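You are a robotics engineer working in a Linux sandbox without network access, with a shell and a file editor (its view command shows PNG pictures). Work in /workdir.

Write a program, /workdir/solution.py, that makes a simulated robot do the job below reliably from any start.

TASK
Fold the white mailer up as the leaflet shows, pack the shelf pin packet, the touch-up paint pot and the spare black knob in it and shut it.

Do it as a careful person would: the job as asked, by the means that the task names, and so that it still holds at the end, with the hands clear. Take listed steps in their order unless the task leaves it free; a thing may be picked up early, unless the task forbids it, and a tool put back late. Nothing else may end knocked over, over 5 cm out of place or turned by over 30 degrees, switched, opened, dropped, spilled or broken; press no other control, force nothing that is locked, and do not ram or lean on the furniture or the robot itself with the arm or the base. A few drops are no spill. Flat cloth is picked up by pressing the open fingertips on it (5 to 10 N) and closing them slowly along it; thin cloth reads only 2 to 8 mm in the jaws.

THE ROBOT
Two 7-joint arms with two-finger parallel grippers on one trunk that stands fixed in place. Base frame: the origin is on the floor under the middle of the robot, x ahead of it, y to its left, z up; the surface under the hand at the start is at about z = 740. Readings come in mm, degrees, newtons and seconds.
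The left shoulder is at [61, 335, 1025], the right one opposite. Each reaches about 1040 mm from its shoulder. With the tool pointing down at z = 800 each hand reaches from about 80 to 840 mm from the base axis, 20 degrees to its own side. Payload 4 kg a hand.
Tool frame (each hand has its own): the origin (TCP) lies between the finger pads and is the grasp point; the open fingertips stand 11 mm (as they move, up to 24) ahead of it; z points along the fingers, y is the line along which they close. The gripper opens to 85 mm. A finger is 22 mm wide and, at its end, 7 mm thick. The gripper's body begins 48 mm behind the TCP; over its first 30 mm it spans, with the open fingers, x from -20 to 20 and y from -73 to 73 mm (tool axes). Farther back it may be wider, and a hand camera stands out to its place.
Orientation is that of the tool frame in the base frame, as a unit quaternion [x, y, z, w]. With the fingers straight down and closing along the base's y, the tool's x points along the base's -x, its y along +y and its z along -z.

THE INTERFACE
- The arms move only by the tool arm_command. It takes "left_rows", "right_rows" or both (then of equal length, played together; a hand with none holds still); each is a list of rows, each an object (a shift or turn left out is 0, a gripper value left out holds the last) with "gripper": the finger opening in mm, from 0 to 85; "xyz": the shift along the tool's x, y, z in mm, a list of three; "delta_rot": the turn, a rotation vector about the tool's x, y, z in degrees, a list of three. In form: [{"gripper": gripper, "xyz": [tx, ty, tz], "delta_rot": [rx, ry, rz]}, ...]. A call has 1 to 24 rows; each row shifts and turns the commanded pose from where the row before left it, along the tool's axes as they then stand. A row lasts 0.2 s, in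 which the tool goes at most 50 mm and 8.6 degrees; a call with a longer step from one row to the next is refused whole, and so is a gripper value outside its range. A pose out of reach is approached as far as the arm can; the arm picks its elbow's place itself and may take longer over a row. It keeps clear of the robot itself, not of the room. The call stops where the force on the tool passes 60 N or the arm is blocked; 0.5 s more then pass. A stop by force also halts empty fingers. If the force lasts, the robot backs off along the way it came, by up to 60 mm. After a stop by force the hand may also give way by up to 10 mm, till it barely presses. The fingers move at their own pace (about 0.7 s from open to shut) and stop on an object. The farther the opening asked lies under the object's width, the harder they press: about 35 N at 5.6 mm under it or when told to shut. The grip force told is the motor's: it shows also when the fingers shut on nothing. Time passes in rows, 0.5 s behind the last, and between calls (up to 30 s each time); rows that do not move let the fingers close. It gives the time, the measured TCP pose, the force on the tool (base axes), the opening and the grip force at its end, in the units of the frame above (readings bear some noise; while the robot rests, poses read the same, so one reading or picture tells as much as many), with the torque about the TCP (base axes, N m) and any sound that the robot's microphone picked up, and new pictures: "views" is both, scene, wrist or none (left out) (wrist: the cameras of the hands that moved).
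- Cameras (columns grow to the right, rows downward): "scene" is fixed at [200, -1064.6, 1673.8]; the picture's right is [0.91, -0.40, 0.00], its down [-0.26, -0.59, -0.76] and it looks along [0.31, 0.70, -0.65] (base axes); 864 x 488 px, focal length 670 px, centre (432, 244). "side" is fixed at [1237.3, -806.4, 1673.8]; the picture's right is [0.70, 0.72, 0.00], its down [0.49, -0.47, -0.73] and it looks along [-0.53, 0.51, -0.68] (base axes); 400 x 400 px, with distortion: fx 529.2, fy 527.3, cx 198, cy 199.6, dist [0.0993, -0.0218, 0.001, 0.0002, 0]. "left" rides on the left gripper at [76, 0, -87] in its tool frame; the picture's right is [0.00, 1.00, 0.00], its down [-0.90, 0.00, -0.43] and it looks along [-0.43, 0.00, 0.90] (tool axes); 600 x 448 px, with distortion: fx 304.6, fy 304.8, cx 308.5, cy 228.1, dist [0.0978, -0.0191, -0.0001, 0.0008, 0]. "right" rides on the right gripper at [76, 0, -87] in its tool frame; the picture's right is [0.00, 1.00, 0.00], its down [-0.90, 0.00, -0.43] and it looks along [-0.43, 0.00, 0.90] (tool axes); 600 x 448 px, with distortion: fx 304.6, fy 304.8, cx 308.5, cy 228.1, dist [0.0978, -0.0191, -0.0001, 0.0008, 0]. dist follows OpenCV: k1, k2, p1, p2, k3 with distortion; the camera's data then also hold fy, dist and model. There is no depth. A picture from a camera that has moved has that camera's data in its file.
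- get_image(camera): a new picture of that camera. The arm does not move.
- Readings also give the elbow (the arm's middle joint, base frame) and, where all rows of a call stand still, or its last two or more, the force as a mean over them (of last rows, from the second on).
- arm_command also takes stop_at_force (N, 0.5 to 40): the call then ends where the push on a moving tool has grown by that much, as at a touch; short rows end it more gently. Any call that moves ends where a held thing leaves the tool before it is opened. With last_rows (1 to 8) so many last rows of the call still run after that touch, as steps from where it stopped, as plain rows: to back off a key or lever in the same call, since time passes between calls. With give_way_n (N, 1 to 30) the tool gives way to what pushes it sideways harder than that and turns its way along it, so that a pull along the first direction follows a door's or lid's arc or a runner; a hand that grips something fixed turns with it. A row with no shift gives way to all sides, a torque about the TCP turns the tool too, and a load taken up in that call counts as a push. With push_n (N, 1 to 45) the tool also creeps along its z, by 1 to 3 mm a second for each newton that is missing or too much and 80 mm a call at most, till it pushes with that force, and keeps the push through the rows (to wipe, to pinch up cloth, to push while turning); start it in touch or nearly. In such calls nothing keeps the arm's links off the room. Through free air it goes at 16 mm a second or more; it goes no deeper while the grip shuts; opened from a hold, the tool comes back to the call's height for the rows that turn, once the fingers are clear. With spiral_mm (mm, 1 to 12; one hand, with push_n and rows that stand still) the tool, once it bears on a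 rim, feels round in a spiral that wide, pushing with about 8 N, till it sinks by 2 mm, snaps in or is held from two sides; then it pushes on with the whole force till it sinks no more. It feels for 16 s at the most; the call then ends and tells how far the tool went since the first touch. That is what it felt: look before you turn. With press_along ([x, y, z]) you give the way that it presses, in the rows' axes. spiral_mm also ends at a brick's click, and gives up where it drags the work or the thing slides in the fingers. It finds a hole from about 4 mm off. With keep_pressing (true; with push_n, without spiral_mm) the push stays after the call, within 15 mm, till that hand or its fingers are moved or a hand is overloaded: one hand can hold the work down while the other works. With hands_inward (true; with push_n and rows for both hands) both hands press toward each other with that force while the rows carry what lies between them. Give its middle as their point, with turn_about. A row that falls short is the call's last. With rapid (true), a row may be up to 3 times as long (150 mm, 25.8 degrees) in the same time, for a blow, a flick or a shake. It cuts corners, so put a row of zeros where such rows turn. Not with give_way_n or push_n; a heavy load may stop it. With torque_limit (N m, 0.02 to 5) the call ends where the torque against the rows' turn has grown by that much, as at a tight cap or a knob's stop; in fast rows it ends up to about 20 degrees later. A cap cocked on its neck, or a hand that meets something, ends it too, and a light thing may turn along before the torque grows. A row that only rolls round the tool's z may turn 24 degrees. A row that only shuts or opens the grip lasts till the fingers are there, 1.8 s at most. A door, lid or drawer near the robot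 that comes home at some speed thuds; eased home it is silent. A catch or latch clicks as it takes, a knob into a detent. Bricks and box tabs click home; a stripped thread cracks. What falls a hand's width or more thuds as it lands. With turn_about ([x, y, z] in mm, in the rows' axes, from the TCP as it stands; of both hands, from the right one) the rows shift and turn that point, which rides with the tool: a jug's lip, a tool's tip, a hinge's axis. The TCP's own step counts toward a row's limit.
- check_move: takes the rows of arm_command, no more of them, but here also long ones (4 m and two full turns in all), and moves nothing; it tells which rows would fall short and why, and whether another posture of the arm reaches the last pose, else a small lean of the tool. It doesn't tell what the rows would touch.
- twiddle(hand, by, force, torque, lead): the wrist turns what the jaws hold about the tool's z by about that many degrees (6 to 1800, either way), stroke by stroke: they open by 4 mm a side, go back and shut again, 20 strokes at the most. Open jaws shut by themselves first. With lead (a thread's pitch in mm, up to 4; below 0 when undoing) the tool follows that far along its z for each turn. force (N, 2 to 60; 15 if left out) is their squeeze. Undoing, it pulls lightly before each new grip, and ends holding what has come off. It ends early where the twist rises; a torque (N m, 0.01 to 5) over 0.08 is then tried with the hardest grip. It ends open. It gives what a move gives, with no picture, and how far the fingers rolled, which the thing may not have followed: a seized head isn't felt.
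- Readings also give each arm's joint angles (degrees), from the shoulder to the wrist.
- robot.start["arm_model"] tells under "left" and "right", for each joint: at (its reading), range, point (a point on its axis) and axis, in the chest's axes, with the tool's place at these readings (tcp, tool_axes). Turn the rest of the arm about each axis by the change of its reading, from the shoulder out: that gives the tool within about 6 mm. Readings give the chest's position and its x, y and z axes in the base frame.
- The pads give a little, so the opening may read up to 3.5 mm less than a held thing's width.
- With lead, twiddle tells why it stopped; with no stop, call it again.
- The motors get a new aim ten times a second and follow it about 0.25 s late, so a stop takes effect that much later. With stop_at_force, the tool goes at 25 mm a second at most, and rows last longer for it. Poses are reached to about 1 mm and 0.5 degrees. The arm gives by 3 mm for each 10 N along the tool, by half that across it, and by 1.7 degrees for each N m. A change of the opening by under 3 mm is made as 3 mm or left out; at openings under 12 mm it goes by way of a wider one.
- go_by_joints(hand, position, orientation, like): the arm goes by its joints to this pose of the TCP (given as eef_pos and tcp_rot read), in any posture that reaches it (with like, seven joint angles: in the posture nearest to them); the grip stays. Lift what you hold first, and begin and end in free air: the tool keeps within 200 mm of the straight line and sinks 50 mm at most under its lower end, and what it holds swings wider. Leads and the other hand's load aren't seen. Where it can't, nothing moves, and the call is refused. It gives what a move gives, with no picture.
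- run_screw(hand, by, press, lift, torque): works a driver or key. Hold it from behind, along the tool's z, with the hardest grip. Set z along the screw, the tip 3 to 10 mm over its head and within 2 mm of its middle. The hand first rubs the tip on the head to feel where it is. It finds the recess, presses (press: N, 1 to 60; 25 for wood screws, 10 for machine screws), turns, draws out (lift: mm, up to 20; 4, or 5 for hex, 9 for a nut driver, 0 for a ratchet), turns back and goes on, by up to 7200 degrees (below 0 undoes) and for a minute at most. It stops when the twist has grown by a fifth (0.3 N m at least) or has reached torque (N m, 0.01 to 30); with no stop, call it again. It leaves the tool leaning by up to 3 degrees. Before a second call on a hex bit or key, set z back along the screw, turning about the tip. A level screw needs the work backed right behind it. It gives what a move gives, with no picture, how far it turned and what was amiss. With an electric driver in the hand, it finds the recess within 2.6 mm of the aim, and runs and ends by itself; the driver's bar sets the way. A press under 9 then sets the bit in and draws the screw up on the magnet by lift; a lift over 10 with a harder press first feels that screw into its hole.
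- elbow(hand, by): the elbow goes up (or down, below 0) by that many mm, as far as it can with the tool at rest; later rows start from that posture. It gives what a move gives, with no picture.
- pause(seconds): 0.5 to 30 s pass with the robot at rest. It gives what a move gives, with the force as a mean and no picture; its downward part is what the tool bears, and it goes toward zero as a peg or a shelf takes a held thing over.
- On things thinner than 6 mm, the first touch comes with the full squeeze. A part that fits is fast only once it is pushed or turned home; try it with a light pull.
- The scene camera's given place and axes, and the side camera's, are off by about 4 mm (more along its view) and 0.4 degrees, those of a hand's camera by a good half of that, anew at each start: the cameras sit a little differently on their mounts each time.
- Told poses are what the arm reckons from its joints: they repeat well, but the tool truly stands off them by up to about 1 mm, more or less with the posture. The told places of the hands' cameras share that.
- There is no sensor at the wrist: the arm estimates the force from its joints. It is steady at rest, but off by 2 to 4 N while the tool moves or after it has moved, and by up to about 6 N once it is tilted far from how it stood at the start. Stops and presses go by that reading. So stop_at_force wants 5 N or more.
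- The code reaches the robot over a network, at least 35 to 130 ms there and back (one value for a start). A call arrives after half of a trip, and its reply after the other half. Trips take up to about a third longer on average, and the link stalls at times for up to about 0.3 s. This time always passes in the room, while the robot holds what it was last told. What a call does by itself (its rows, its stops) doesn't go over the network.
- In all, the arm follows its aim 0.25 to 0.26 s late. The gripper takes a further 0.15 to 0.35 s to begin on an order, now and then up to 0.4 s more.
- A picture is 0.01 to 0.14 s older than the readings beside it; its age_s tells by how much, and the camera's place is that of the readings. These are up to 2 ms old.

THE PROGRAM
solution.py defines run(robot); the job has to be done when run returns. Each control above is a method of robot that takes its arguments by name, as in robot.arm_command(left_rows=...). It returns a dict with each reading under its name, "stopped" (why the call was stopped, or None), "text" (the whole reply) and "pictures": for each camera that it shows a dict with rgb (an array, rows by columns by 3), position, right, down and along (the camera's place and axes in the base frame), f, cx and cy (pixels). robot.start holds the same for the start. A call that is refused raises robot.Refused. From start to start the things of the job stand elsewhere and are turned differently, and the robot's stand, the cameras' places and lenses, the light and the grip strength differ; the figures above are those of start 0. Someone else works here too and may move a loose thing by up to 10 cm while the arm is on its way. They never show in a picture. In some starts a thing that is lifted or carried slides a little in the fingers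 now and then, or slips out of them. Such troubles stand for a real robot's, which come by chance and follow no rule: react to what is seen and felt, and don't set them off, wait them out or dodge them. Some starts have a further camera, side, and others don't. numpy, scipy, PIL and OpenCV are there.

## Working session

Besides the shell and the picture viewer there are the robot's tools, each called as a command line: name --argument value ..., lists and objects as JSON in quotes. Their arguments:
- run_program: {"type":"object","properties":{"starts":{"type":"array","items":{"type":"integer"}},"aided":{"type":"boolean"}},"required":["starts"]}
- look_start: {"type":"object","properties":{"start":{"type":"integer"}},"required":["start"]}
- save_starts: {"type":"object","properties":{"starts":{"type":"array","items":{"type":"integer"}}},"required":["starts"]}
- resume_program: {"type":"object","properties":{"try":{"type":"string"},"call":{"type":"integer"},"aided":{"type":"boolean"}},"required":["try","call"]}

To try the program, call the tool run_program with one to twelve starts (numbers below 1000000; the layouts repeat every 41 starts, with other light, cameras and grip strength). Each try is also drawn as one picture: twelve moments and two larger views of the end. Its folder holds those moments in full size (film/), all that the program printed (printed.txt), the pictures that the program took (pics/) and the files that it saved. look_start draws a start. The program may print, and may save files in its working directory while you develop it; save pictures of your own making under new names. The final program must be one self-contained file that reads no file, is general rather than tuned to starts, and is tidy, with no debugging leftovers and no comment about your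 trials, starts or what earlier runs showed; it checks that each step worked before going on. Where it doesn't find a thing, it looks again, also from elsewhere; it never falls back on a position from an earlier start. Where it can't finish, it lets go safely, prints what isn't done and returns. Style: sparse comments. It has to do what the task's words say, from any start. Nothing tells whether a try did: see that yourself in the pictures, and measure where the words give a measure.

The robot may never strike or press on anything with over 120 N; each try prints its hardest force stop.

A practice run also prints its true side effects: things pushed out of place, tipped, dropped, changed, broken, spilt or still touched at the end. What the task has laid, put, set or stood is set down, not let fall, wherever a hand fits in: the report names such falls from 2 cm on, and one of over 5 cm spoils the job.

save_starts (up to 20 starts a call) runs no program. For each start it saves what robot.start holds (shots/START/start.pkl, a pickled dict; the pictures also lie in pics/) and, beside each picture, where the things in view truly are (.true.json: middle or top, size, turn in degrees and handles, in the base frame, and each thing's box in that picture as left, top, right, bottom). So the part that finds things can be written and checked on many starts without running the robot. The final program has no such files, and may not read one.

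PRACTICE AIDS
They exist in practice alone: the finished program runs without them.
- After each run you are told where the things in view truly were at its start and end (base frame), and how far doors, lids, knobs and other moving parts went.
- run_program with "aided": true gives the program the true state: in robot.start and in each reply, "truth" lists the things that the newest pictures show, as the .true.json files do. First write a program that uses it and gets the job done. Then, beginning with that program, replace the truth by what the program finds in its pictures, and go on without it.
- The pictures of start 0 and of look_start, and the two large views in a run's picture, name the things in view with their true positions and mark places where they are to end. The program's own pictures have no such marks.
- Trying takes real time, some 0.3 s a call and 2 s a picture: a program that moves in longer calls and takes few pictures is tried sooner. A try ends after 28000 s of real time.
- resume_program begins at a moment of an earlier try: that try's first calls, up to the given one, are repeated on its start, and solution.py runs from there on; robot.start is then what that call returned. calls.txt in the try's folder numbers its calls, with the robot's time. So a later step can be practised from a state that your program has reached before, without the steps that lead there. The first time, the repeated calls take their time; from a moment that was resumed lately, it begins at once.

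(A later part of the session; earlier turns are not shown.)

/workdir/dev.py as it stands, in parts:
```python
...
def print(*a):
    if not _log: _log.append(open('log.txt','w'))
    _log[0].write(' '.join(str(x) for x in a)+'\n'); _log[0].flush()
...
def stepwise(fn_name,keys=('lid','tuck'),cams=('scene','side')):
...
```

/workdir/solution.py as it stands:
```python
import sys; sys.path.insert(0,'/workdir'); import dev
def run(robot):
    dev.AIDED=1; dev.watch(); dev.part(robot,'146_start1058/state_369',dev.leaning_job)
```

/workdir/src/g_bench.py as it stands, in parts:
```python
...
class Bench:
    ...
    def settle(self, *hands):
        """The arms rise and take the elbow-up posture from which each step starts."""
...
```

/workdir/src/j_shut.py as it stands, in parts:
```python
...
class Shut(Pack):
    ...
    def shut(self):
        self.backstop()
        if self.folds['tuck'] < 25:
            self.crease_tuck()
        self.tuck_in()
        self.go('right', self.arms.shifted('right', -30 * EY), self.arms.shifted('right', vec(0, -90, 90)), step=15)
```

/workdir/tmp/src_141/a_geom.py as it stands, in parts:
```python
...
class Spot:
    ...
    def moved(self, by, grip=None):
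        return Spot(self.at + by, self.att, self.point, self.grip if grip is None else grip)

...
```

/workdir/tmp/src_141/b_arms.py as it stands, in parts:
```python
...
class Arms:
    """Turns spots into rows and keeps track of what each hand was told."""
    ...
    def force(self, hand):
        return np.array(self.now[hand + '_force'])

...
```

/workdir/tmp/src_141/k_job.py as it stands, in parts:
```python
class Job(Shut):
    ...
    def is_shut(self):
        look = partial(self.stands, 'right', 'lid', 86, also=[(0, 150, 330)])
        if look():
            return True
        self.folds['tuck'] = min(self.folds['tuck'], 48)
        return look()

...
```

```bash
cd /workdir; cat >> dev.py <<'E'
def touch_log():
    m0=Arms.move
    def _t(self,ways,*a,**k):
        st=[x for x in traceback.extract_stack() if '/src/' in x.filename and x.name not in('go','move','<lambda>','ease')]
        r=m0(self,ways,*a,**k)
        if st and 'over.moved(5' in st[-1].line:
            h=list(ways)[0]; F=self.force(h)
            if np.linalg.norm(F)>6: print('   over #%d'%self.robot.n,h,F)
        return r
    Arms.move=_t
E
./D "dev.AIDED=1; dev.watch(); dev.touch_log(); dev.drive(robot)"
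```

```text
(no output)
```

run_program --starts '[1058,34,35,36,38,40]' --aided true

```text
start 1058: the program ran to its end; ended at 1222 s after 508 calls; force stops 0; side effects: none; picture: runs/150_start1058/film.png
truly, at the start (base frame, mm): white mailer middle [518.0, -203.0, 742.0], turned -135.0 degrees; shelf pin packet middle [682.0, 18.0, 750.0], turned -165.0 degrees; white mailer inside top [521.0, -206.0, 744.0], turned -135.0 degrees; touch-up paint pot middle [531.0, 161.0, 755.0], turned 120.0 degrees; spare black knob middle [682.0, 165.0, 752.0], turned 179.0 degrees; white mailer right outer wall middle [435.0, -287.0, 742.0], turned to -0.2 degrees (shut 90.0, open 0.0); white mailer right wall top middle [412.0, -310.0, 743.0], turned to -0.0 degrees (shut 90.0, open 0.0); white mailer right back ear middle [501.0, -341.0, 743.0], turned to -0.0 degrees (shut 90.0, open 0.0); white mailer right inner wall middle [389.0, -333.0, 743.0], turned to -0.0 degrees (shut 90.0, open 0.0); white mailer right front ear middle [381.0, -221.0, 742.0], turned to -0.0 degrees (shut 90.0, open 0.0); white mailer back wall middle [579.0, -264.0, 742.0], turned to 0.3 degrees (shut 90.0, open 0.0); white mailer front wall middle [458.0, -143.0, 742.0], turned to 0.1 degrees (shut 90.0, open 0.0); white mailer left front ear middle [536.0, -66.0, 742.0], turned to 0.3 degrees (shut 90.0, open 0.0); white mailer right lid wing middle [570.0, -394.0, 743.0], turned to 0.1 degrees (shut 90.0, open 0.0); white mailer lid middle [639.0, -323.0, 743.0], turned to 0.0 degrees (shut 90.0, open 0.0); white mailer left inner wall middle [648.0, -73.0, 742.0], turned to 0.0 degrees (shut 90.0, open 0.0)
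truly, at the end (base frame, mm): white mailer middle [508.0, -55.0, 741.0], turned 180.0 degrees; shelf pin packet middle [509.0, -81.0, 753.0], turned 179.0 degrees; white mailer inside top [508.0, -59.0, 743.0], turned 180.0 degrees; touch-up paint pot middle [532.0, -36.0, 758.0], turned 119.0 degrees; spare black knob middle [478.0, -35.0, 755.0], turned 178.0 degrees; green cloth middle [577.0, -548.0, 741.0], its own corners [[414.0, -736.0, 741.0], [720.0, -737.0, 741.0], [728.0, -373.0, 741.0], [426.0, -375.0, 741.0]], 100% lying open; filler tub middle [505.0, -797.0, 761.0], turned -90.0 degrees; stain bottle middle [593.0, -797.0, 773.0], turned -90.0 degrees; roller sleeve middle [675.0, -797.0, 778.0], turned 90.0 degrees
truly, parts that move: white mailer right outer wall turns from 90 (shut) to 0 (open) degrees: -0.2 at the start, -0.9 to 90.5 on the way, 89.5 at the end; white mailer right wall top turns from 90 (shut) to 0 (open) degrees: -0 at the start, -0.1 to 98.8 on the way, 89.7 at the end; white mailer right back ear turns from 90 (shut) to 0 (open) degrees: -0 at the start, -47.3 to 160.2 on the way, 89.5 at the end; white mailer right inner wall turns from 90 (shut) to 0 (open) degrees: -0 at the start, -0 to 108.8 on the way, 89.6 at the end; white mailer right front ear turns from 90 (shut) to 0 (open) degrees: -0 at the start, -42.2 to 155.8 on the way, 89.5 at the end; white mailer back wall turns from 90 (shut) to 0 (open) degrees: 0.3 at the start, -0.1 to 152.8 on the way, 90.9 at the end; white mailer front wall turns from 90 (shut) to 0 (open) degrees: 0.1 at the start, 0 to 150.3 on the way, 89.5 at the end; white mailer left front ear turns from 90 (shut) to 0 (open) degrees: 0.3 at the start, -42.2 to 154 on the way, 89.5 at the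 end

start 34: the program ran to its end; ended at 1180 s after 493 calls; force stops 0; side effects: none; picture: runs/150_start34/film.png
truly, at the start (base frame, mm): white mailer middle [496.0, -36.0, 741.0], turned -79.0 degrees; shelf pin packet middle [465.0, 255.0, 750.0], turned 118.0 degrees; white mailer inside top [500.0, -35.0, 743.0], turned -79.0 degrees; touch-up paint pot middle [705.0, 167.0, 755.0], turned 162.0 degrees; spare black knob middle [549.0, 209.0, 752.0], turned 27.0 degrees; white mailer left inner wall middle [462.0, 144.0, 741.0], turned to 0.0 degrees (shut 90.0, open 0.0); white mailer front wall middle [412.0, -52.0, 741.0], turned to 0.0 degrees (shut 90.0, open 0.0); white mailer right front ear middle [433.0, -160.0, 741.0], turned to -0.0 degrees (shut 90.0, open 0.0); white mailer left wall top middle [468.0, 112.0, 741.0], turned to 0.0 degrees (shut 90.0, open 0.0); white mailer right outer wall middle [517.0, -152.0, 741.0], turned to -0.0 degrees (shut 90.0, open 0.0); white mailer right wall top middle [524.0, -184.0, 741.0], turned to 0.0 degrees (shut 90.0, open 0.0); white mailer back wall middle [581.0, -20.0, 741.0], turned to -0.0 degrees (shut 90.0, open 0.0); white mailer right inner wall middle [529.0, -216.0, 741.0], turned to 0.0 degrees (shut 90.0, open 0.0); white mailer left outer wall middle [474.0, 80.0, 741.0], turned to -0.0 degrees (shut 90.0, open 0.0); white mailer right back ear middle [599.0, -129.0, 741.0], turned to 0.0 degrees (shut 90.0, open 0.0); white mailer left front ear middle [392.0, 56.0, 741.0], turned to -0.0 degrees (shut 90.0, open 0.0)
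truly, at the end (base frame, mm): white mailer middle [515.0, -44.0, 741.0], turned 180.0 degrees; shelf pin packet middle [513.0, -70.0, 753.0], turned 89.0 degrees; white mailer inside top [515.0, -48.0, 743.0], turned 180.0 degrees; touch-up paint pot middle [539.0, -24.0, 758.0], turned 160.0 degrees; spare black knob middle [487.0, -25.0, 755.0], turned 25.0 degrees; green cloth middle [576.0, -499.0, 741.0], its own corners [[415.0, -689.0, 741.0], [720.0, -687.0, 741.0], [727.0, -322.0, 741.0], [421.0, -324.0, 741.0]], 100% lying open; filler tub middle [505.0, -747.0, 761.0], turned -90.0 degrees; stain bottle middle [593.0, -747.0, 773.0], turned -90.0 degrees; roller sleeve middle [675.0, -747.0, 778.0], turned 90.0 degrees
truly, parts that move: white mailer left inner wall turns from 90 (shut) to 0 (open) degrees: 0 at the start, 0 to 109.6 on the way, 87.8 at the end; white mailer front wall turns from 90 (shut) to 0 (open) degrees: 0 at the start, 0 to 150.8 on the way, 89.5 at the end; white mailer right front ear turns from 90 (shut) to 0 (open) degrees: -0 at the start, -44.3 to 157.3 on the way, 89.5 at the end; white mailer left wall top turns from 90 (shut) to 0 (open) degrees: 0 at the start, 0 to 98.8 on the way, 91.5 at the end; white mailer right outer wall turns from 90 (shut) to 0 (open) degrees: -0 at the start, -0.3 to 90.5 on the way, 89.5 at the end; white mailer right wall top turns from 90 (shut) to 0 (open) degrees: 0 at the start, 0 to 98.9 on the way, 92.5 at the end; white mailer back wall turns from 90 (shut) to 0 (open) degrees: -0 at the start, -0 to 152.4 on the way, 90.9 at the end; white mailer right inner wall turns from 90 (shut) to 0 (open) degrees: 0 at the start, 0 to 109.7 on the way, 86.8 at the end

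start 35: the program ran to its end; ended at 1154 s after 490 calls; force stops 0; side effects: none; picture: runs/150_start35/film.png
truly, at the start (base frame, mm): white mailer middle [492.0, -169.0, 741.0], turned -154.0 degrees; shelf pin packet middle [474.0, 96.0, 750.0], turned -88.0 degrees; white mailer inside top [493.0, -172.0, 743.0], turned -154.0 degrees; touch-up paint pot middle [675.0, 97.0, 755.0], turned -133.0 degrees; spare black knob middle [552.0, 146.0, 752.0], turned -76.0 degrees; white mailer back wall middle [530.0, -246.0, 742.0], turned to 0.2 degrees (shut 90.0, open 0.0); white mailer right back ear middle [430.0, -293.0, 742.0], turned to -0.0 degrees (shut 90.0, open 0.0); white mailer right outer wall middle [386.0, -221.0, 742.0], turned to 0.0 degrees (shut 90.0, open 0.0); white mailer lid middle [567.0, -322.0, 742.0], turned to 0.4 degrees (shut 90.0, open 0.0); white mailer right lid wing middle [478.0, -366.0, 742.0], turned to -0.0 degrees (shut 90.0, open 0.0); white mailer right wall top middle [356.0, -235.0, 742.0], turned to 0.0 degrees (shut 90.0, open 0.0); white mailer left back ear middle [628.0, -196.0, 742.0], turned to -0.0 degrees (shut 90.0, open 0.0); white mailer front wall middle [454.0, -92.0, 741.0], turned to -0.0 degrees (shut 90.0, open 0.0); white mailer left outer wall middle [598.0, -117.0, 742.0], turned to 0.0 degrees (shut 90.0, open 0.0); white mailer right front ear middle [356.0, -141.0, 742.0], turned to 0.0 degrees (shut 90.0, open 0.0); white mailer right inner wall middle [327.0, -249.0, 742.0], turned to 0.0 degrees (shut 90.0, open 0.0)
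truly, at the end (base frame, mm): white mailer middle [473.0, -77.0, 741.0], turned 180.0 degrees; shelf pin packet middle [473.0, -107.0, 753.0], turned 0.0 degrees; white mailer inside top [473.0, -81.0, 743.0], turned 180.0 degrees; touch-up paint pot middle [503.0, -60.0, 758.0], turned -135.0 degrees; spare black knob middle [452.0, -61.0, 755.0], turned -78.0 degrees; green cloth middle [526.0, -599.0, 741.0], its own corners [[365.0, -789.0, 741.0], [670.0, -787.0, 741.0], [677.0, -422.0, 741.0], [372.0, -423.0, 741.0]], 100% lying open
truly, parts that move: white mailer back wall turns from 90 (shut) to 0 (open) degrees: 0.2 at the start, -0.1 to 148.1 on the way, 90.9 at the end; white mailer right back ear turns from 90 (shut) to 0 (open) degrees: -0 at the start, -27.8 to 158 on the way, 89.5 at the end; white mailer right outer wall turns from 90 (shut) to 0 (open) degrees: 0 at the start, -0.4 to 90.5 on the way, 89.5 at the end; white mailer lid turns from 90 (shut) to 0 (open) degrees: 0.4 at the start, -3.6 to 91.5 on the way, 91.5 at the end; white mailer right lid wing turns from 90 (shut) to 0 (open) degrees: -0 at the start, -15.1 to 161.7 on the way, 95 at the end; white mailer right wall top turns from 90 (shut) to 0 (open) degrees: 0 at the start, 0 to 99.3 on the way, 92.1 at the end; white mailer left back ear turns from 90 (shut) to 0 (open) degrees: -0 at the start, -13.3 to 156.5 on the way, 89.5 at the end; white mailer front wall turns from 90 (shut) to 0 (open) degrees: -0 at the start, -0 to 150.4 on the way, 89.4 at the end

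start 36: the program ran to its end; ended at 1175 s after 497 calls; force stops 0; side effects: none; picture: runs/150_start36/film.png
truly, at the start (base frame, mm): white mailer middle [562.0, -124.0, 741.0], turned 153.0 degrees; shelf pin packet middle [383.0, 56.0, 750.0], turned -30.0 degrees; white mailer inside top [560.0, -128.0, 743.0], turned 153.0 degrees; touch-up paint pot middle [577.0, 93.0, 755.0], turned 77.0 degrees; spare black knob middle [477.0, 128.0, 752.0], turned 75.0 degrees; white mailer back wall middle [523.0, -201.0, 741.0], turned to -0.0 degrees (shut 90.0, open 0.0); white mailer lid middle [485.0, -277.0, 741.0], turned to -0.0 degrees (shut 90.0, open 0.0); white mailer right back ear middle [426.0, -151.0, 741.0], turned to 0.0 degrees (shut 90.0, open 0.0); white mailer right lid wing middle [397.0, -233.0, 741.0], turned to 0.0 degrees (shut 90.0, open 0.0); white mailer left back ear middle [622.0, -249.0, 741.0], turned to 0.0 degrees (shut 90.0, open 0.0); white mailer left lid wing middle [573.0, -322.0, 741.0], turned to 0.0 degrees (shut 90.0, open 0.0); white mailer right outer wall middle [456.0, -71.0, 741.0], turned to -0.0 degrees (shut 90.0, open 0.0); white mailer tuck flap middle [449.0, -349.0, 741.0], turned to -0.0 degrees (shut 90.0, open 0.0); white mailer left outer wall middle [667.0, -177.0, 741.0], turned to -0.0 degrees (shut 90.0, open 0.0); white mailer right wall top middle [427.0, -57.0, 741.0], turned to 0.0 degrees (shut 90.0, open 0.0); white mailer right front ear middle [501.0, 1.0, 741.0], turned to -0.0 degrees (shut 90.0, open 0.0)
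truly, at the end (base frame, mm): white mailer middle [475.0, -77.0, 741.0], turned -180.0 degrees; shelf pin packet middle [472.0, -101.0, 753.0], turned -1.0 degrees; white mailer inside top [475.0, -81.0, 743.0], turned -180.0 degrees; touch-up paint pot middle [501.0, -57.0, 758.0], turned 78.0 degrees; spare black knob middle [447.0, -61.0, 755.0], turned 103.0 degrees; green cloth middle [526.0, -599.0, 741.0], its own corners [[365.0, -789.0, 741.0], [670.0, -787.0, 741.0], [677.0, -422.0, 741.0], [371.0, -424.0, 741.0]], 100% lying open
truly, parts that move: white mailer back wall turns from 90 (shut) to 0 (open) degrees: -0 at the start, -0 to 148.2 on the way, 91 at the end; white mailer lid turns from 90 (shut) to 0 (open) degrees: -0 at the start, -4.5 to 91.4 on the way, 91.4 at the end; white mailer right back ear turns from 90 (shut) to 0 (open) degrees: 0 at the start, -27.9 to 160.4 on the way, 89.5 at the end; white mailer right lid wing turns from 90 (shut) to 0 (open) degrees: 0 at the start, -15.1 to 163.9 on the way, 96.4 at the end; white mailer left back ear turns from 90 (shut) to 0 (open) degrees: 0 at the start, -13.2 to 155.2 on the way, 89.5 at the end; white mailer left lid wing turns from 90 (shut) to 0 (open) degrees: 0 at the start, -15.4 to 158.1 on the way, 93.4 at the end; white mailer right outer wall turns from 90 (shut) to 0 (open) degrees: -0 at the start, -1.5 to 90.5 on the way, 89.5 at the end; white mailer tuck flap turns from 90 (shut) to 0 (open) degrees: -0 at the start, -0.1 to 114.2 on the way, 88.1 at the end

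start 38: the program ran to its end; ended at 1210 s after 501 calls; force stops 0; side effects: none; picture: runs/150_start38/film.png
truly, at the start (base frame, mm): white mailer middle [520.0, -77.0, 741.0], turned -126.0 degrees; shelf pin packet middle [461.0, 164.0, 750.0], turned -145.0 degrees; white mailer inside top [523.0, -79.0, 743.0], turned -126.0 degrees; touch-up paint pot middle [427.0, 89.0, 755.0], turned 29.0 degrees; spare black knob middle [636.0, 203.0, 752.0], turned 39.0 degrees; white mailer left front ear middle [515.0, 62.0, 741.0], turned to -0.0 degrees (shut 90.0, open 0.0); white mailer right back ear middle [524.0, -216.0, 741.0], turned to 0.0 degrees (shut 90.0, open 0.0); white mailer left inner wall middle [627.0, 71.0, 741.0], turned to 0.0 degrees (shut 90.0, open 0.0); white mailer right outer wall middle [451.0, -173.0, 741.0], turned to -0.0 degrees (shut 90.0, open 0.0); white mailer right wall top middle [431.0, -199.0, 741.0], turned to 0.0 degrees (shut 90.0, open 0.0); white mailer left wall top middle [608.0, 45.0, 741.0], turned to 0.0 degrees (shut 90.0, open 0.0); white mailer right inner wall middle [413.0, -226.0, 741.0], turned to 0.0 degrees (shut 90.0, open 0.0); white mailer right lid wing middle [601.0, -257.0, 741.0], turned to 0.0 degrees (shut 90.0, open 0.0); white mailer left outer wall middle [589.0, 19.0, 741.0], turned to -0.0 degrees (shut 90.0, open 0.0); white mailer back wall middle [590.0, -127.0, 741.0], turned to -0.0 degrees (shut 90.0, open 0.0); white mailer right front ear middle [387.0, -117.0, 741.0], turned to -0.0 degrees (shut 90.0, open 0.0)
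truly, at the end (base frame, mm): white mailer middle [468.0, -75.0, 741.0], turned 179.0 degrees; shelf pin packet middle [468.0, -98.0, 753.0], turned 179.0 degrees; white mailer inside top [468.0, -79.0, 743.0], turned 179.0 degrees; touch-up paint pot middle [491.0, -55.0, 758.0], turned 28.0 degrees; spare black knob middle [438.0, -54.0, 755.0], turned 38.0 degrees; green cloth middle [526.0, -549.0, 741.0], its own corners [[365.0, -739.0, 741.0], [670.0, -737.0, 741.0], [677.0, -372.0, 741.0], [371.0, -374.0, 741.0]], 100% lying open; stain bottle middle [543.0, -797.0, 773.0], turned -90.0 degrees; roller sleeve middle [625.0, -797.0, 778.0], turned 90.0 degrees; filler tub middle [455.0, -797.0, 761.0], turned -90.0 degrees
truly, parts that move: white mailer left front ear turns from 90 (shut) to 0 (open) degrees: -0 at the start, -41.8 to 153.5 on the way, 89.5 at the end; white mailer right back ear turns from 90 (shut) to 0 (open) degrees: 0 at the start, -41 to 160.5 on the way, 89.5 at the end; white mailer left inner wall turns from 90 (shut) to 0 (open) degrees: 0 at the start, 0 to 109.3 on the way, 88.4 at the end; white mailer right outer wall turns from 90 (shut) to 0 (open) degrees: -0 at the start, -0.3 to 90.5 on the way, 89.5 at the end; white mailer right wall top turns from 90 (shut) to 0 (open) degrees: 0 at the start, -0.1 to 99.3 on the way, 92.5 at the end; white mailer left wall top turns from 90 (shut) to 0 (open) degrees: 0 at the start, 0 to 98.6 on the way, 90.9 at the end; white mailer right inner wall turns from 90 (shut) to 0 (open) degrees: 0 at the start, 0 to 108.8 on the way, 86.8 at the end; white mailer right lid wing turns from 90 (shut) to 0 (open) degrees: 0 at the start, -14.7 to 160.8 on the way, 95.1 at the end

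start 40: the program ran to its end; ended at 1206 s after 520 calls; force stops 0; side effects: none; picture: runs/150_start40/film.png
truly, at the start (base frame, mm): white mailer middle [533.0, -40.0, 742.0], turned -171.0 degrees; shelf pin packet middle [641.0, 225.0, 750.0], turned -46.0 degrees; white mailer inside top [534.0, -44.0, 743.0], turned -171.0 degrees; touch-up paint pot middle [665.0, 158.0, 755.0], turned 95.0 degrees; spare black knob middle [477.0, 122.0, 752.0], turned -82.0 degrees; white mailer back wall middle [547.0, -125.0, 742.0], turned to 0.2 degrees (shut 90.0, open 0.0); white mailer lid middle [561.0, -208.0, 742.0], turned to 0.4 degrees (shut 90.0, open 0.0); white mailer right back ear middle [439.0, -141.0, 742.0], turned to -0.0 degrees (shut 90.0, open 0.0); white mailer right lid wing middle [463.0, -225.0, 742.0], turned to -0.0 degrees (shut 90.0, open 0.0); white mailer left back ear middle [655.0, -106.0, 742.0], turned to -0.0 degrees (shut 90.0, open 0.0); white mailer right outer wall middle [417.0, -59.0, 742.0], turned to -0.0 degrees (shut 90.0, open 0.0); white mailer left lid wing middle [658.0, -193.0, 742.0], turned to -0.0 degrees (shut 90.0, open 0.0); white mailer right wall top middle [384.0, -64.0, 741.0], turned to 0.0 degrees (shut 90.0, open 0.0); white mailer left outer wall middle [650.0, -21.0, 742.0], turned to -0.0 degrees (shut 90.0, open 0.0); white mailer tuck flap middle [574.0, -288.0, 743.0], turned to 0.1 degrees (shut 90.0, open 0.0); white mailer front wall middle [520.0, 44.0, 742.0], turned to -0.0 degrees (shut 90.0, open 0.0)
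truly, at the end (base frame, mm): white mailer middle [523.0, -30.0, 741.0], turned -179.0 degrees; touch-up paint pot middle [547.0, -9.0, 758.0], turned 95.0 degrees; green cloth middle [575.0, -499.0, 741.0], its own corners [[415.0, -689.0, 741.0], [720.0, -687.0, 741.0], [724.0, -322.0, 741.0], [421.0, -326.0, 741.0]], 100% lying open; filler tub middle [505.0, -747.0, 761.0], turned -90.0 degrees; stain bottle middle [593.0, -747.0, 773.0], turned -90.0 degrees; roller sleeve middle [675.0, -747.0, 778.0], turned 90.0 degrees
truly, parts that move: white mailer back wall turns from 90 (shut) to 0 (open) degrees: 0.2 at the start, -0.1 to 152 on the way, 90.6 at the end; white mailer lid turns from 90 (shut) to 0 (open) degrees: 0.4 at the start, -4 to 91.5 on the way, 91.5 at the end; white mailer right back ear turns from 90 (shut) to 0 (open) degrees: -0 at the start, -44.2 to 157.5 on the way, 89.5 at the end; white mailer right lid wing turns from 90 (shut) to 0 (open) degrees: -0 at the start, -16 to 160.3 on the way, 94.7 at the end; white mailer left back ear turns from 90 (shut) to 0 (open) degrees: -0 at the start, -23.1 to 161.9 on the way, 89.5 at the end; white mailer right outer wall turns from 90 (shut) to 0 (open) degrees: -0 at the start, -0.2 to 90.5 on the way, 89.5 at the end; white mailer left lid wing turns from 90 (shut) to 0 (open) degrees: -0 at the start, -15.8 to 157.8 on the way, 93.1 at the end; white mailer right wall top turns from 90 (shut) to 0 (open) degrees: 0 at the start, 0 to 99.2 on the way, 90.8 at the end
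```

```bash
cd /workdir; ./S 150; grep -h -E "ready_side|ears_are_in|is_locked" runs/150_*/log.txt | grep -o -E "[LR]lidwing=-?[0-9]+| lid=-?[0-9]+" | sort | uniq -c | tr '\n' ';'; grep -h -E "stands.* w[+-]=" runs/150_*/log.txt | grep -o -E "[LR]lidwing=-?[0-9]+" | tr '\n' ' '; cat runs/150_*/printed.txt
```

```text
== 150_start34 drags 3 changed [0, 2784, 1820, 1287]
   J#24 look/travel right [ 381. -307. 1060.] [ 30.  10. -17.] [-108   23 -124  111   16   63   10]
DONE 491
END w+=96
== 150_start35 drags 2 changed [0, 2933, 1782, 1071]
DONE 488
END w+=95
== 150_start36 drags 1 changed [0, 3184, 1851, 0, 1246]
While trying to pack the black knob: stopped in row 6 (left hand): the held thing left the tool; the commanded pose is now the measured one
DONE 495
END w+=96
== 150_start38 drags 2 changed [0, 2871, 1945, 1213]
   J#24 look/travel right [ 381. -307. 1060.] [ 30.  10. -17.] [-109   23 -125  112   16   63   10]
DONE 499
END w+=95
== 150_start40 drags 1 changed [0, 2986, 1866, 1330]
   J#24 look/travel right [ 381. -307. 1060.] [ 30.  10. -17.] [-109   23 -124  112   15   63   11]
#473 stands 523,-42,-180 q0.70 lid=53 | err [0.1 3.  0.1] bw=91 lid=52 tuck=48
#482 stands 523,-43,-180 q0.97 lid=53 | err [0.2 2.4 0.2] 
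DONE 518
END w+=95
== 150_start1058 drags 2 changed [0, 2966, 2052, 1245]
   J#24 look/travel right [ 381. -307. 1060.] [ 30.  10. -17.] [-108   24 -124  112   16   63   10]
   set aside shelf pin packet
DONE 506
END w+=96 w-=96
      1  lid=2;      1 Rlidwing=-3;Rlidwing=96 Llidwing=96 Rlidwing=96 Llidwing=91 Rlidwing=95 Llidwing=92 Rlidwing=97 Llidwing=94 Rlidwing=95 Llidwing=90 Rlidwing=95 Llidwing=93 
```

```bash
cd /workdir; head -c 300 solution.py; echo; tail -n 18 runs/150_start40/log.txt | cut -c1-170; echo; echo "earlier first-try shut misses:"; grep -l -E "stands.* lid=([0-7][0-9]|[0-9]) \|" runs/1[1-4][0-9]_*/log.txt | tr '\n' ' '; echo; echo "earlier shuts:"; grep -l -E "stands.* lid=9[0-9] \|" runs/1[1-4][0-9]_*/log.txt | wc -l; diff <(cat tmp/src_141/[a-z]_*.py) <(cat src/[a-z]_*.py); ls runs/150_start40/pics | grep png | tail -12 | tr '\n' ' '; sed -n '440,475p' runs/150_start40/calls.txt | tr '\n' ';'
```

```text
import sys; sys.path.insert(0,'/workdir'); import dev
def run(robot):
    dev.AIDED=1; dev.watch(); dev.touch_log(); dev.drive(robot)

   note #285 side_wall/lock_wall ['heard: click, click']
#303 is_locked 550,-215,90 q0.79 o+=85 | err [-2.8 -1.8 -0.2] Rbe=90 Rfe=90 Riw=88 Rlidwing=-3 Row=90 Rwt=91
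#325 stands 548,-213,90 q0.88 w+=92 | err [-2.3 -0.5 -0.2] Rlidwing=95
#346 stands 543,-211,90 q0.96 w-=92 | err [-1.9  1.   0.1] Llidwing=93
#362 look_inside 522,-143,180 q0.98 | err [-0.9 -0.7 -0. ] 
    changed 0
#387 look_inside 522,-143,180 q0.99 | err [-1.6  0.2 -0. ] 
    changed 2986
#411 look_inside 522,-142,-180 q0.98 | err [-1.7  0.5  0. ] 
    changed 1866
#436 look_inside 522,-143,-180 q0.99 | err [-1.6  0.1  0. ] 
    changed 1330
#473 stands 523,-42,-180 q0.70 lid=53 | err [0.1 3.  0.1] bw=91 lid=52 tuck=48
#482 stands 523,-43,-180 q0.97 lid=53 | err [0.2 2.4 0.2] 
#516 stands 523,-29,-179 q0.87 lid=89 | err [-0.4  1.1 -0.4] lid=92
DONE 518
#520 end box [523.0, -30.0, 741.0] -179.0  
END w+=95

earlier first-try shut misses:

earlier shuts:
28
924a925,926
>             if self.folds['inner', 1] == self.folds['inner', -1] == 90 and abs(folds['lid'] - self.folds['lid']) > 5:
>                 self.folds['lid'] = folds['lid']
1118c1120
<     def pinch(self, hand, spot):
---
>     def finds_card(self, hand, spot):
1120c1122,1125
<         if not 0.8 < self.arms.width(hand) < 7:
---
>         return 0.8 < self.arms.width(hand) < 7
> 
>     def pinch(self, hand, spot):
>         if not self.finds_card(hand, spot):
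1153c1158,1159
<         bearing = 90 - 90 * side + side * end * np.interp(angle, [30, 150], [20, -20])
---
>         # At the back, the hand swings round early, or its body would catch the tip of the lid's wing.
>         bearing = 90 - 90 * side + side * end * np.interp(angle, [30, 80 if end > 0 else 150], [20, -20])
1175,1185c1181,1197
<         def at(back=0, bend=0, grip=None):
<             att = turned(aim(90 - 90 * side, 90 - 90 * side, 45), (UP, side * bend), (EX, -6))
<             return self.box.spot([side * (100 + back), 65 + 23 * sind(bend), 122 + back], att, TIP, grip)
< 
<         self.travel({hand: at(100, grip=80)})
<         self.go(hand, at(40))
<         self.go(hand, at(), step=12)
<         self.pinch(hand, at())
<         self.go(hand, at(bend=16), at(bend=16), swing=4)
<         self.go(hand, at(bend=10, grip=30))
<         self.go(hand, at(45, 10), at(100), step=15)
---
>         def at(back, bend, grip=None):
>             att = turned(aim(90 - 90 * side, 90 - 90 * side, 45), (UP, -side * bend), (EX, -6))
>             x, y, _ = vec(77, 65, 0) + (23 + back) * heading(-bend)
>             return self.box.spot([side * x, y, 122 + back], att, TIP, grip)
> 
>         # A wing that the fingers miss may have been bent inward, and then needs more bending back.
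>         for bent, undone in ((0, -16), (55, -40)):
>             self.travel({hand: at(100, bent, 80)})
>             self.go(hand, at(40, bent))
>             self.go(hand, at(0, bent), step=12)
>             if self.finds_card(hand, at(0, bent)):
>                 self.go(hand, *[at(0, bend) for bend in np.linspace(bent, undone, 5)], swing=4)
>                 self.go(hand, at(0, -10), at(0, -10, 30))
>                 self.go(hand, at(45, -5), at(100, 0), step=15)
>                 return
>             self.go(hand, at(0, bent, 80), at(100, bent), step=15)
>         raise Failed('the wing is not between the fingers')
1251a1264
>         self.go(hand, self.box.spot([side * 85, -34, 85], aim(270)))
1312a1326,1330
>     def on_lid(self, box, x, z, att, grip=None):
>         """A spot given for an upright lid, turned as far as the lid was seen to lean."""
>         lid = self.folds['lid']
>         return box.spot([x, 57.5 - (z - 60) * sind(lid), 60 + (z - 60) * cosd(lid)], turned(att, (EX, lid)), TIP, grip)
> 
1314c1332
<         """Hand astride the upright lid and its tuck flap, leaning to its own side."""
---
>         """Hand astride the lid and its tuck flap, leaning to its own side."""
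1316,1317c1334,1335
<         return self.box.spot([side * (40 + back * sind(35)), 57.5, 163 + back * cosd(35)],
<                              aim(90 + 90 * side, 90 - 90 * side, 35), TIP, grip)
---
>         return self.on_lid(self.box, side * (40 + back * sind(35)), 163 + back * cosd(35),
>                            aim(90 + 90 * side, 90 - 90 * side, 35), grip)
1326c1344
<         self.fold_flap(hand, name, vec(SIDE[hand] * 77, 57.5, 128), 165)
---
>         self.fold_flap(hand, name, vec(SIDE[hand] * 77, 57.5 - 68 * sind(self.folds['lid']), 128), 165)
1367c1385
<             return frame.spot([0, 57.5, z], aim(180), TIP, grip)
---
>             return self.on_lid(frame, 0, z, aim(180), grip)
1528,1530c1546,1549
<         self.travel({'left': at(0, 95, 50)})
<         self.go('left', at(0), step=10)
<         self.pinch('left', at(0))
---
>         astride = self.on_lid(self.box, 0, 184, aim(180))
>         self.travel({'left': self.on_lid(self.box, 0, 265, aim(180), 50)})
>         self.go('left', astride, step=10)
>         self.pinch('left', astride)
514_right.png 515_scene.png 519_right.png 523_right.png 524_scene.png 529_left.png 532_left.png 554_right.png 558_right.png 559_scene.png 562_scene.png 563_side.png 440 1031.0 s arm_command;441 1033.4 s arm_command;442 1035.9 s arm_command;443 1039.9 s arm_command;444 1047.5 s pause;445 1049.2 s arm_command;446 1050.4 s arm_command;447 1052.3 s arm_command;448 1054.3 s arm_command;449 1059.7 s arm_command;450 1060.9 s arm_command;451 1065.2 s arm_command;452 1066.8 s arm_command;453 1067.8 s arm_command;454 1068.6 s arm_command;455 1070.1 s arm_command;456 1072.0 s arm_command;457 1074.8 s arm_command;458 1078.4 s pause;459 1079.4 s arm_command;460 1080.2 s arm_command;461 1081.4 s arm_command;462 1084.0 s arm_command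;463 1085.7 s arm_command;464 1091.0 s go_by_joints;465 1095.0 s go_by_joints;466 1098.6 s arm_command;467 1099.7 s pause;468 1099.8 s get_image;469 1105.3 s arm_command;470 1106.2 s arm_command;471 1107.3 s pause;472 1107.4 s get_image;473 1107.7 s get_image;474 1113.9 s arm_command;475 1114.9 s arm_command;
```

```bash
cd /workdir; cat > tmp/shuts.py <<'E'
import glob,collections
c=collections.Counter()
for d in sorted(glob.glob('runs/1[1-5][0-9]_start*')):
    try: L=[l.split() for l in open(d+'/calls.txt')]
    except OSError: continue
    n=sum(1 for a,b in zip(L,L[1:]) if b[3]=='pause' and 3.3<float(b[1])-float(a[1])<4.2)
    if n: c[n]+=1
    if n>1: print(d,n)
print(c)
E
python tmp/shuts.py; ./M -c 4 -s 0.65 runs/150_start40/pics/514_right.png runs/150_start40/pics/519_right.png runs/150_start40/pics/523_right.png runs/150_start40/pics/554_right.png
cat >> dev.py <<'E'
def shut_trace(J):
    print('lid',J.folds['lid'],'box',J.box.origin)
    stepwise('tuck_in',keys=('lid','tuck'),cams=('scene',)); J.shut(); J.settle(*HANDS); print('shut?',J.is_shut())
E
./D "dev.AIDED=1; dev.trace2(['backstop','crease_tuck'],('lid','tuck'),cams=('scene',)); dev.part(robot,'150_start40/state_436',dev.shut_trace)"
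```

```text
runs/150_start40 2
Counter({1: 125, 2: 1})
4 (1560, 291)
```

View /workdir/tmp/m.png

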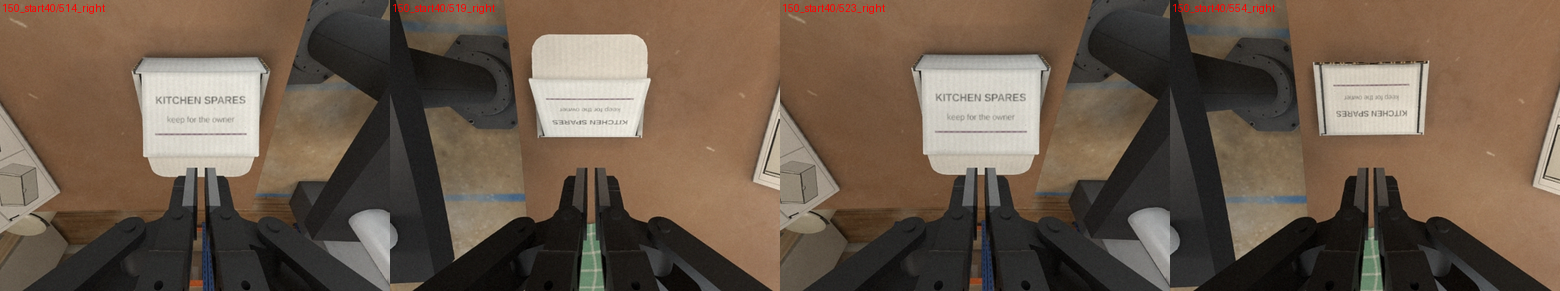

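resume_program --try "150_start40" --call 436 --aided true

```text
start 40: the program ran to its end; ended at 1112 s after 72 calls; force stops 0; side effects: none; picture: runs/151_start40/film.png
truly, at the start (base frame, mm): white mailer middle [533.0, -40.0, 742.0], turned -171.0 degrees; shelf pin packet middle [641.0, 225.0, 750.0], turned -46.0 degrees; white mailer inside top [534.0, -44.0, 743.0], turned -171.0 degrees; touch-up paint pot middle [665.0, 158.0, 755.0], turned 95.0 degrees; spare black knob middle [477.0, 122.0, 752.0], turned -82.0 degrees; white mailer back wall middle [547.0, -125.0, 742.0], turned to 0.2 degrees (shut 90.0, open 0.0); white mailer lid middle [561.0, -208.0, 742.0], turned to 0.4 degrees (shut 90.0, open 0.0); white mailer right back ear middle [439.0, -141.0, 742.0], turned to -0.0 degrees (shut 90.0, open 0.0); white mailer right lid wing middle [463.0, -225.0, 742.0], turned to -0.0 degrees (shut 90.0, open 0.0); white mailer left back ear middle [655.0, -106.0, 742.0], turned to -0.0 degrees (shut 90.0, open 0.0); white mailer right outer wall middle [417.0, -59.0, 742.0], turned to -0.0 degrees (shut 90.0, open 0.0); white mailer left lid wing middle [658.0, -193.0, 742.0], turned to -0.0 degrees (shut 90.0, open 0.0); white mailer right wall top middle [384.0, -64.0, 741.0], turned to 0.0 degrees (shut 90.0, open 0.0); white mailer left outer wall middle [650.0, -21.0, 742.0], turned to -0.0 degrees (shut 90.0, open 0.0); white mailer tuck flap middle [574.0, -288.0, 743.0], turned to 0.1 degrees (shut 90.0, open 0.0); white mailer front wall middle [520.0, 44.0, 742.0], turned to -0.0 degrees (shut 90.0, open 0.0)
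truly, at the end (base frame, mm): white mailer middle [522.0, -39.0, 741.0], turned 180.0 degrees; shelf pin packet middle [519.0, -62.0, 753.0], turned -90.0 degrees; white mailer inside top [522.0, -43.0, 743.0], turned 180.0 degrees; touch-up paint pot middle [547.0, -18.0, 758.0], turned 95.0 degrees; spare black knob middle [493.0, -17.0, 755.0], turned -82.0 degrees; white mailer lid middle [522.0, -40.0, 798.0], turned to 91.5 degrees (shut 90.0, open 0.0); white mailer left wall top middle [607.0, -39.0, 800.0], turned to 91.0 degrees (shut 90.0, open 0.0); white mailer right wall top middle [437.0, -39.0, 800.0], turned to 91.0 degrees (shut 90.0, open 0.0); white mailer back wall middle [522.0, -95.0, 771.0], turned to 90.9 degrees (shut 90.0, open 0.0); white mailer left lid wing middle [598.0, -40.0, 777.0], turned to 93.2 degrees (shut 90.0, open 0.0); white mailer right lid wing middle [447.0, -40.0, 777.0], turned to 94.8 degrees (shut 90.0, open 0.0); white mailer left back ear middle [607.0, -70.0, 769.0], turned to 89.5 degrees (shut 90.0, open 0.0); white mailer right back ear middle [437.0, -70.0, 769.0], turned to 89.5 degrees (shut 90.0, open 0.0); white mailer left inner wall middle [603.0, -39.0, 771.0], turned to 88.3 degrees (shut 90.0, open 0.0); white mailer right inner wall middle [441.0, -39.0, 771.0], turned to 88.3 degrees (shut 90.0, open 0.0); white mailer left outer wall middle [610.0, -39.0, 771.0], turned to 89.5 degrees (shut 90.0, open 0.0)
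truly, parts that move: white mailer back wall turns from 90 (shut) to 0 (open) degrees: 0.2 at the start, -0.1 to 152 on the way, 90.9 at the end; white mailer lid turns from 90 (shut) to 0 (open) degrees: 0.4 at the start, -4 to 91.5 on the way, 91.5 at the end; white mailer right back ear turns from 90 (shut) to 0 (open) degrees: -0 at the start, -44.2 to 157.5 on the way, 89.5 at the end; white mailer right lid wing turns from 90 (shut) to 0 (open) degrees: -0 at the start, -16 to 160.3 on the way, 94.8 at the end; white mailer left back ear turns from 90 (shut) to 0 (open) degrees: -0 at the start, -23.1 to 161.9 on the way, 89.5 at the end; white mailer right outer wall turns from 90 (shut) to 0 (open) degrees: -0 at the start, -0.2 to 90.5 on the way, 89.5 at the end; white mailer left lid wing turns from 90 (shut) to 0 (open) degrees: -0 at the start, -15.8 to 157.8 on the way, 93.2 at the end; white mailer right wall top turns from 90 (shut) to 0 (open) degrees: 0 at the start, 0 to 99.2 on the way, 91 at the end
```

```bash
cd /workdir; d=$(ls -d runs/* | tail -1); echo $d; cat $d/log.txt | cut -c1-160
```

```text
runs/151_start40
lid 0 box [ 522.4 -142.9  740. ]
 T#437 backst 15 box [-2  0  1] -0  lid=0 tuck=0
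 T#439 backst 15 r[  0.2 191.5 226. ] F[ 2  0 -1] w76.3 l[  31.7 -399.8  280.1] F[-1 -1  1] w4.3 box [-2  0  1] -0  lid=0 tuck=0
 T#441 backst 16 r[ 1.3 90.9 27.8] F[ 1  0 -1] w76.3 box [-2  0  1] -0  lid=0 tuck=0
 T#443 backst 17 r[  1.  -38.8  28.4] F[1 3 1] w76.3 box [  0 -99   1] -0  lid=0 tuck=0
 T#444 crease 25 box [0 0 1] 0  lid=0 tuck=0
 T#446 crease 25 l[ -0.4  57.1 265.6] F[-2 -1  1] w50.0 box [-1  0  1] 0  lid=0 tuck=0
 T#448 crease 26 l[ -0.2  56.3 184.1] F[-1 -2  1] w50.0 box [-1  0  1] 0  lid=0 tuck=0
 T#450 crease 27 l[ -0.2  56.5 184.1] F[-1 -2  1] w2.9 box [0 0 2] 0  lid=-0 tuck=-0
 T#452 crease 28 l[ -1.2  42.  173.6] F[-5 -2 -1] w2.9 box [-1  1  2] 0  lid=1 tuck=79
 T#455 crease 31 l[  0.3  47.2 181. ] F[-1 -1  0] w2.9 box [0 0 1] 0  lid=-0 tuck=44
 T#457 crease 32 l[  0.3  47.  180.9] F[-3 -1 -1] w29.9 box [-1  0  1] 0  lid=0 tuck=44
 T#459 crease 33 l[  0.1  -6.2 235.9] F[-3 -1 -2] w29.9 box [-1  0  1] 0  lid=0 tuck=44
  S#462 48 pt [ -0.3  42.9 197. ] F [-1. -1. -0.] box [-0.6 -0.3  1. ] 0  lid=0 tuck=44
  S#464 48 pt [ -0.4  28.1 189.2] F [-1. -1.  1.] box [-0.6 -0.3  1. ] 0  lid=5 tuck=50
  S#466 48 pt [ -0.6   4.6 176.7] F [-2.  0.  1.] box [-0.6 -0.3  2. ] 0  lid=14 tuck=59
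  S#468 48 pt [ -0.6 -21.5 153.7] F [-1. -1.  2.] box [-0.6 -0.3  1. ] 0  lid=28 tuck=71
  S#470 48 pt [ -1.1 -39.3 126.6] F [-2. -3.  3.] box [-0.6  1.7  1. ] 0  lid=43 tuck=78
  S#472 50 pt [ -1.4 -40.3 100.2] F [-1. -6.  4.] box [-0.6  2.7  1. ] 0  lid=54 tuck=104
  S#474 50 pt [ -1.3 -35.7  91. ] F [-2. -5.  3.] box [-0.6  2.7  1. ] 0  lid=56 tuck=119
  S#476 50 pt [ -1.5 -36.2  84.4] F [-1. -4.  6.] box [-0.6  2.7  1. ] 0  lid=56 tuck=119
  S#478 50 pt [ -1.3 -39.2  77.9] F [-2. -3.  5.] box [-0.6  2.7  1. ] 0  lid=62 tuck=117
  S#480 50 pt [ -1.2 -42.9  70.6] F [-2. -1.  4.] box [-0.6  2.7  1. ] 0  lid=69 tuck=114
  S#482 51 pt [ -0.2 -55.7  65.2] F [-2.  1.  2.] box [ 0.4 -6.3  1. ] 0  lid=75 tuck=106
  S#485 52 pt [ -0.  -41.5 105.4] F [-2. -1.  0.] box [ 0.4 -5.3  1. ] 0  lid=72 tuck=102
  S#487 52 pt [ -0.2 -42.1 144.6] F [-2. -0. -1.] box [ 0.4 -5.3  1. ] 0  lid=72 tuck=102
  S#489 53 pt [ -0.3 -40.8 110.3] F [-2. -0. -1.] box [ 0.4 -5.3  1. ] 0  lid=72 tuck=102
  S#491 54 pt [ -0.4 -40.   58.7] F [ 1. -2.  5.] box [ 0.4 -5.3  1. ] 0  lid=92 tuck=88
  S#494 56 pt [ -0.1 -39.6  95.8] F [-1. -2. -0.] box [ 0.4 -5.3  1. ] 0  lid=92 tuck=88
  S#496 56 pt [  0.4 -40.4 195.8] F [-2. -1. -1.] box [ 0.4 -5.3  1. ] 0  lid=92 tuck=88
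#508 stands 522,-37,-180 q0.89 lid=89 | err [-0.3  1.7  0. ] bw=91 fw=89 Lbe=90 Lfe=90 Liw=88 Llidwing=93 Low=90 Lwt=91 lid=92 Rbe=90 Rfe=90 Riw=88 Rlidwing=95 
shut? True
```

```bash
cd /workdir; ./D "dev.AIDED=1; dev.trace2(['tuck_in'],('lid','tuck'),cams=('scene',)); dev.part(robot,'150_start40/state_436',lambda J: J.shut())"; sed -n '436,460p' runs/150_start40/calls.txt | awk '{printf "%s:%.1f(%s) ",$1,$2-p,substr($4,1,1); p=$2}'; echo; for s in 34 38; do n=$(grep -E "^#.*look_inside" runs/150_start$s/log.txt | tail -1 | cut -d' ' -f1 | tr -d '#'); sed -n "$n,$((n+24))p" runs/150_start$s/calls.txt | awk '{printf "%s:%.1f(%s) ",$1,$2-p,substr($4,1,1); p=$2}'; echo; done
```

```text
436:1016.8(g) 437:4.8(a) 438:1.9(a) 439:4.0(a) 440:3.5(a) 441:2.4(a) 442:2.5(a) 443:4.0(a) 444:7.6(p) 445:1.7(a) 446:1.2(a) 447:1.9(a) 448:2.0(a) 449:5.4(a) 450:1.2(a) 451:4.3(a) 452:1.6(a) 453:1.0(a) 454:0.8(a) 455:1.5(a) 456:1.9(a) 457:2.8(a) 458:3.6(p) 459:1.0(a) 460:0.8(a) 
453:1083.7(g) 454:5.0(a) 455:1.8(a) 456:3.7(a) 457:3.0(a) 458:2.4(a) 459:1.8(a) 460:4.0(a) 461:7.6(p) 462:1.8(a) 463:1.1(a) 464:1.8(a) 465:2.0(a) 466:5.4(a) 467:1.2(a) 468:4.4(a) 469:1.5(a) 470:1.2(a) 471:0.8(a) 472:0.8(a) 473:1.1(a) 474:2.8(a) 475:3.5(p) 476:1.2(a) 477:1.4(a) 
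461:1109.2(g) 462:5.1(a) 463:2.1(a) 464:3.1(a) 465:3.3(a) 466:2.4(a) 467:1.8(a) 468:4.8(a) 469:7.6(p) 470:1.8(a) 471:2.2(a) 472:1.8(a) 473:2.0(a) 474:5.4(a) 475:1.3(a) 476:5.1(a) 477:1.6(a) 478:1.0(a) 479:0.8(a) 480:1.6(a) 481:1.7(a) 482:2.8(a) 483:3.6(p) 484:1.2(a) 485:1.4(a) 
```

resume_program --try "150_start40" --call 436 --aided true

```text
start 40: the program ran to its end; ended at 1083 s after 36 calls; force stops 0; side effects: none; picture: runs/152_start40/film.png
truly, at the start (base frame, mm): white mailer middle [533.0, -40.0, 742.0], turned -171.0 degrees; shelf pin packet middle [641.0, 225.0, 750.0], turned -46.0 degrees; white mailer inside top [534.0, -44.0, 743.0], turned -171.0 degrees; touch-up paint pot middle [665.0, 158.0, 755.0], turned 95.0 degrees; spare black knob middle [477.0, 122.0, 752.0], turned -82.0 degrees; white mailer back wall middle [547.0, -125.0, 742.0], turned to 0.2 degrees (shut 90.0, open 0.0); white mailer lid middle [561.0, -208.0, 742.0], turned to 0.4 degrees (shut 90.0, open 0.0); white mailer right back ear middle [439.0, -141.0, 742.0], turned to -0.0 degrees (shut 90.0, open 0.0); white mailer right lid wing middle [463.0, -225.0, 742.0], turned to -0.0 degrees (shut 90.0, open 0.0); white mailer left back ear middle [655.0, -106.0, 742.0], turned to -0.0 degrees (shut 90.0, open 0.0); white mailer right outer wall middle [417.0, -59.0, 742.0], turned to -0.0 degrees (shut 90.0, open 0.0); white mailer left lid wing middle [658.0, -193.0, 742.0], turned to -0.0 degrees (shut 90.0, open 0.0); white mailer right wall top middle [384.0, -64.0, 741.0], turned to 0.0 degrees (shut 90.0, open 0.0); white mailer left outer wall middle [650.0, -21.0, 742.0], turned to -0.0 degrees (shut 90.0, open 0.0); white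 mailer tuck flap middle [574.0, -288.0, 743.0], turned to 0.1 degrees (shut 90.0, open 0.0); white mailer front wall middle [520.0, 44.0, 742.0], turned to -0.0 degrees (shut 90.0, open 0.0)
truly, at the end (base frame, mm): white mailer middle [523.0, -38.0, 741.0], turned 180.0 degrees; shelf pin packet middle [521.0, -62.0, 753.0], turned -90.0 degrees; white mailer inside top [523.0, -42.0, 743.0], turned 180.0 degrees; touch-up paint pot middle [548.0, -17.0, 758.0], turned 95.0 degrees; spare black knob middle [494.0, -17.0, 755.0], turned -82.0 degrees; white mailer lid middle [523.0, -39.0, 798.0], turned to 91.4 degrees (shut 90.0, open 0.0); white mailer back wall middle [523.0, -94.0, 771.0], turned to 91.0 degrees (shut 90.0, open 0.0); white mailer left wall top middle [608.0, -38.0, 800.0], turned to 91.0 degrees (shut 90.0, open 0.0); white mailer right wall top middle [437.0, -38.0, 800.0], turned to 91.0 degrees (shut 90.0, open 0.0); white mailer front wall middle [523.0, 18.0, 771.0], turned to 89.4 degrees (shut 90.0, open 0.0); white mailer tuck flap middle [523.0, 15.0, 770.0], turned to 88.1 degrees (shut 90.0, open 0.0); white mailer left lid wing middle [598.0, -39.0, 777.0], turned to 93.2 degrees (shut 90.0, open 0.0); white mailer right lid wing middle [447.0, -39.0, 777.0], turned to 94.8 degrees (shut 90.0, open 0.0); white mailer left inner wall middle [604.0, -38.0, 771.0], turned to 88.3 degrees (shut 90.0, open 0.0); white mailer right inner wall middle [441.0, -38.0, 771.0], turned to 88.3 degrees (shut 90.0, open 0.0); white mailer left outer wall middle [611.0, -38.0, 771.0], turned to 89.5 degrees (shut 90.0, open 0.0)
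truly, parts that move: white mailer back wall turns from 90 (shut) to 0 (open) degrees: 0.2 at the start, 0.2 to 91.3 on the way, 91 at the end; white mailer lid turns from 90 (shut) to 0 (open) degrees: 0.4 at the start, -0.5 to 91.4 on the way, 91.4 at the end; white mailer right back ear turns from 90 (shut) to 0 (open) degrees: -0 at the start, -0 to -0 on the way, -0 at the end; white mailer right lid wing turns from 90 (shut) to 0 (open) degrees: -0 at the start, -0 to 94.9 on the way, 94.8 at the end; white mailer left back ear turns from 90 (shut) to 0 (open) degrees: -0 at the start, -0 to -0 on the way, -0 at the end; white mailer right outer wall turns from 90 (shut) to 0 (open) degrees: -0 at the start, -0 to 89.5 on the way, 89.5 at the end; white mailer left lid wing turns from 90 (shut) to 0 (open) degrees: -0 at the start, -0 to 93.3 on the way, 93.2 at the end; white mailer right wall top turns from 90 (shut) to 0 (open) degrees: 0 at the start, 0 to 91.1 on the way, 91 at the end
```

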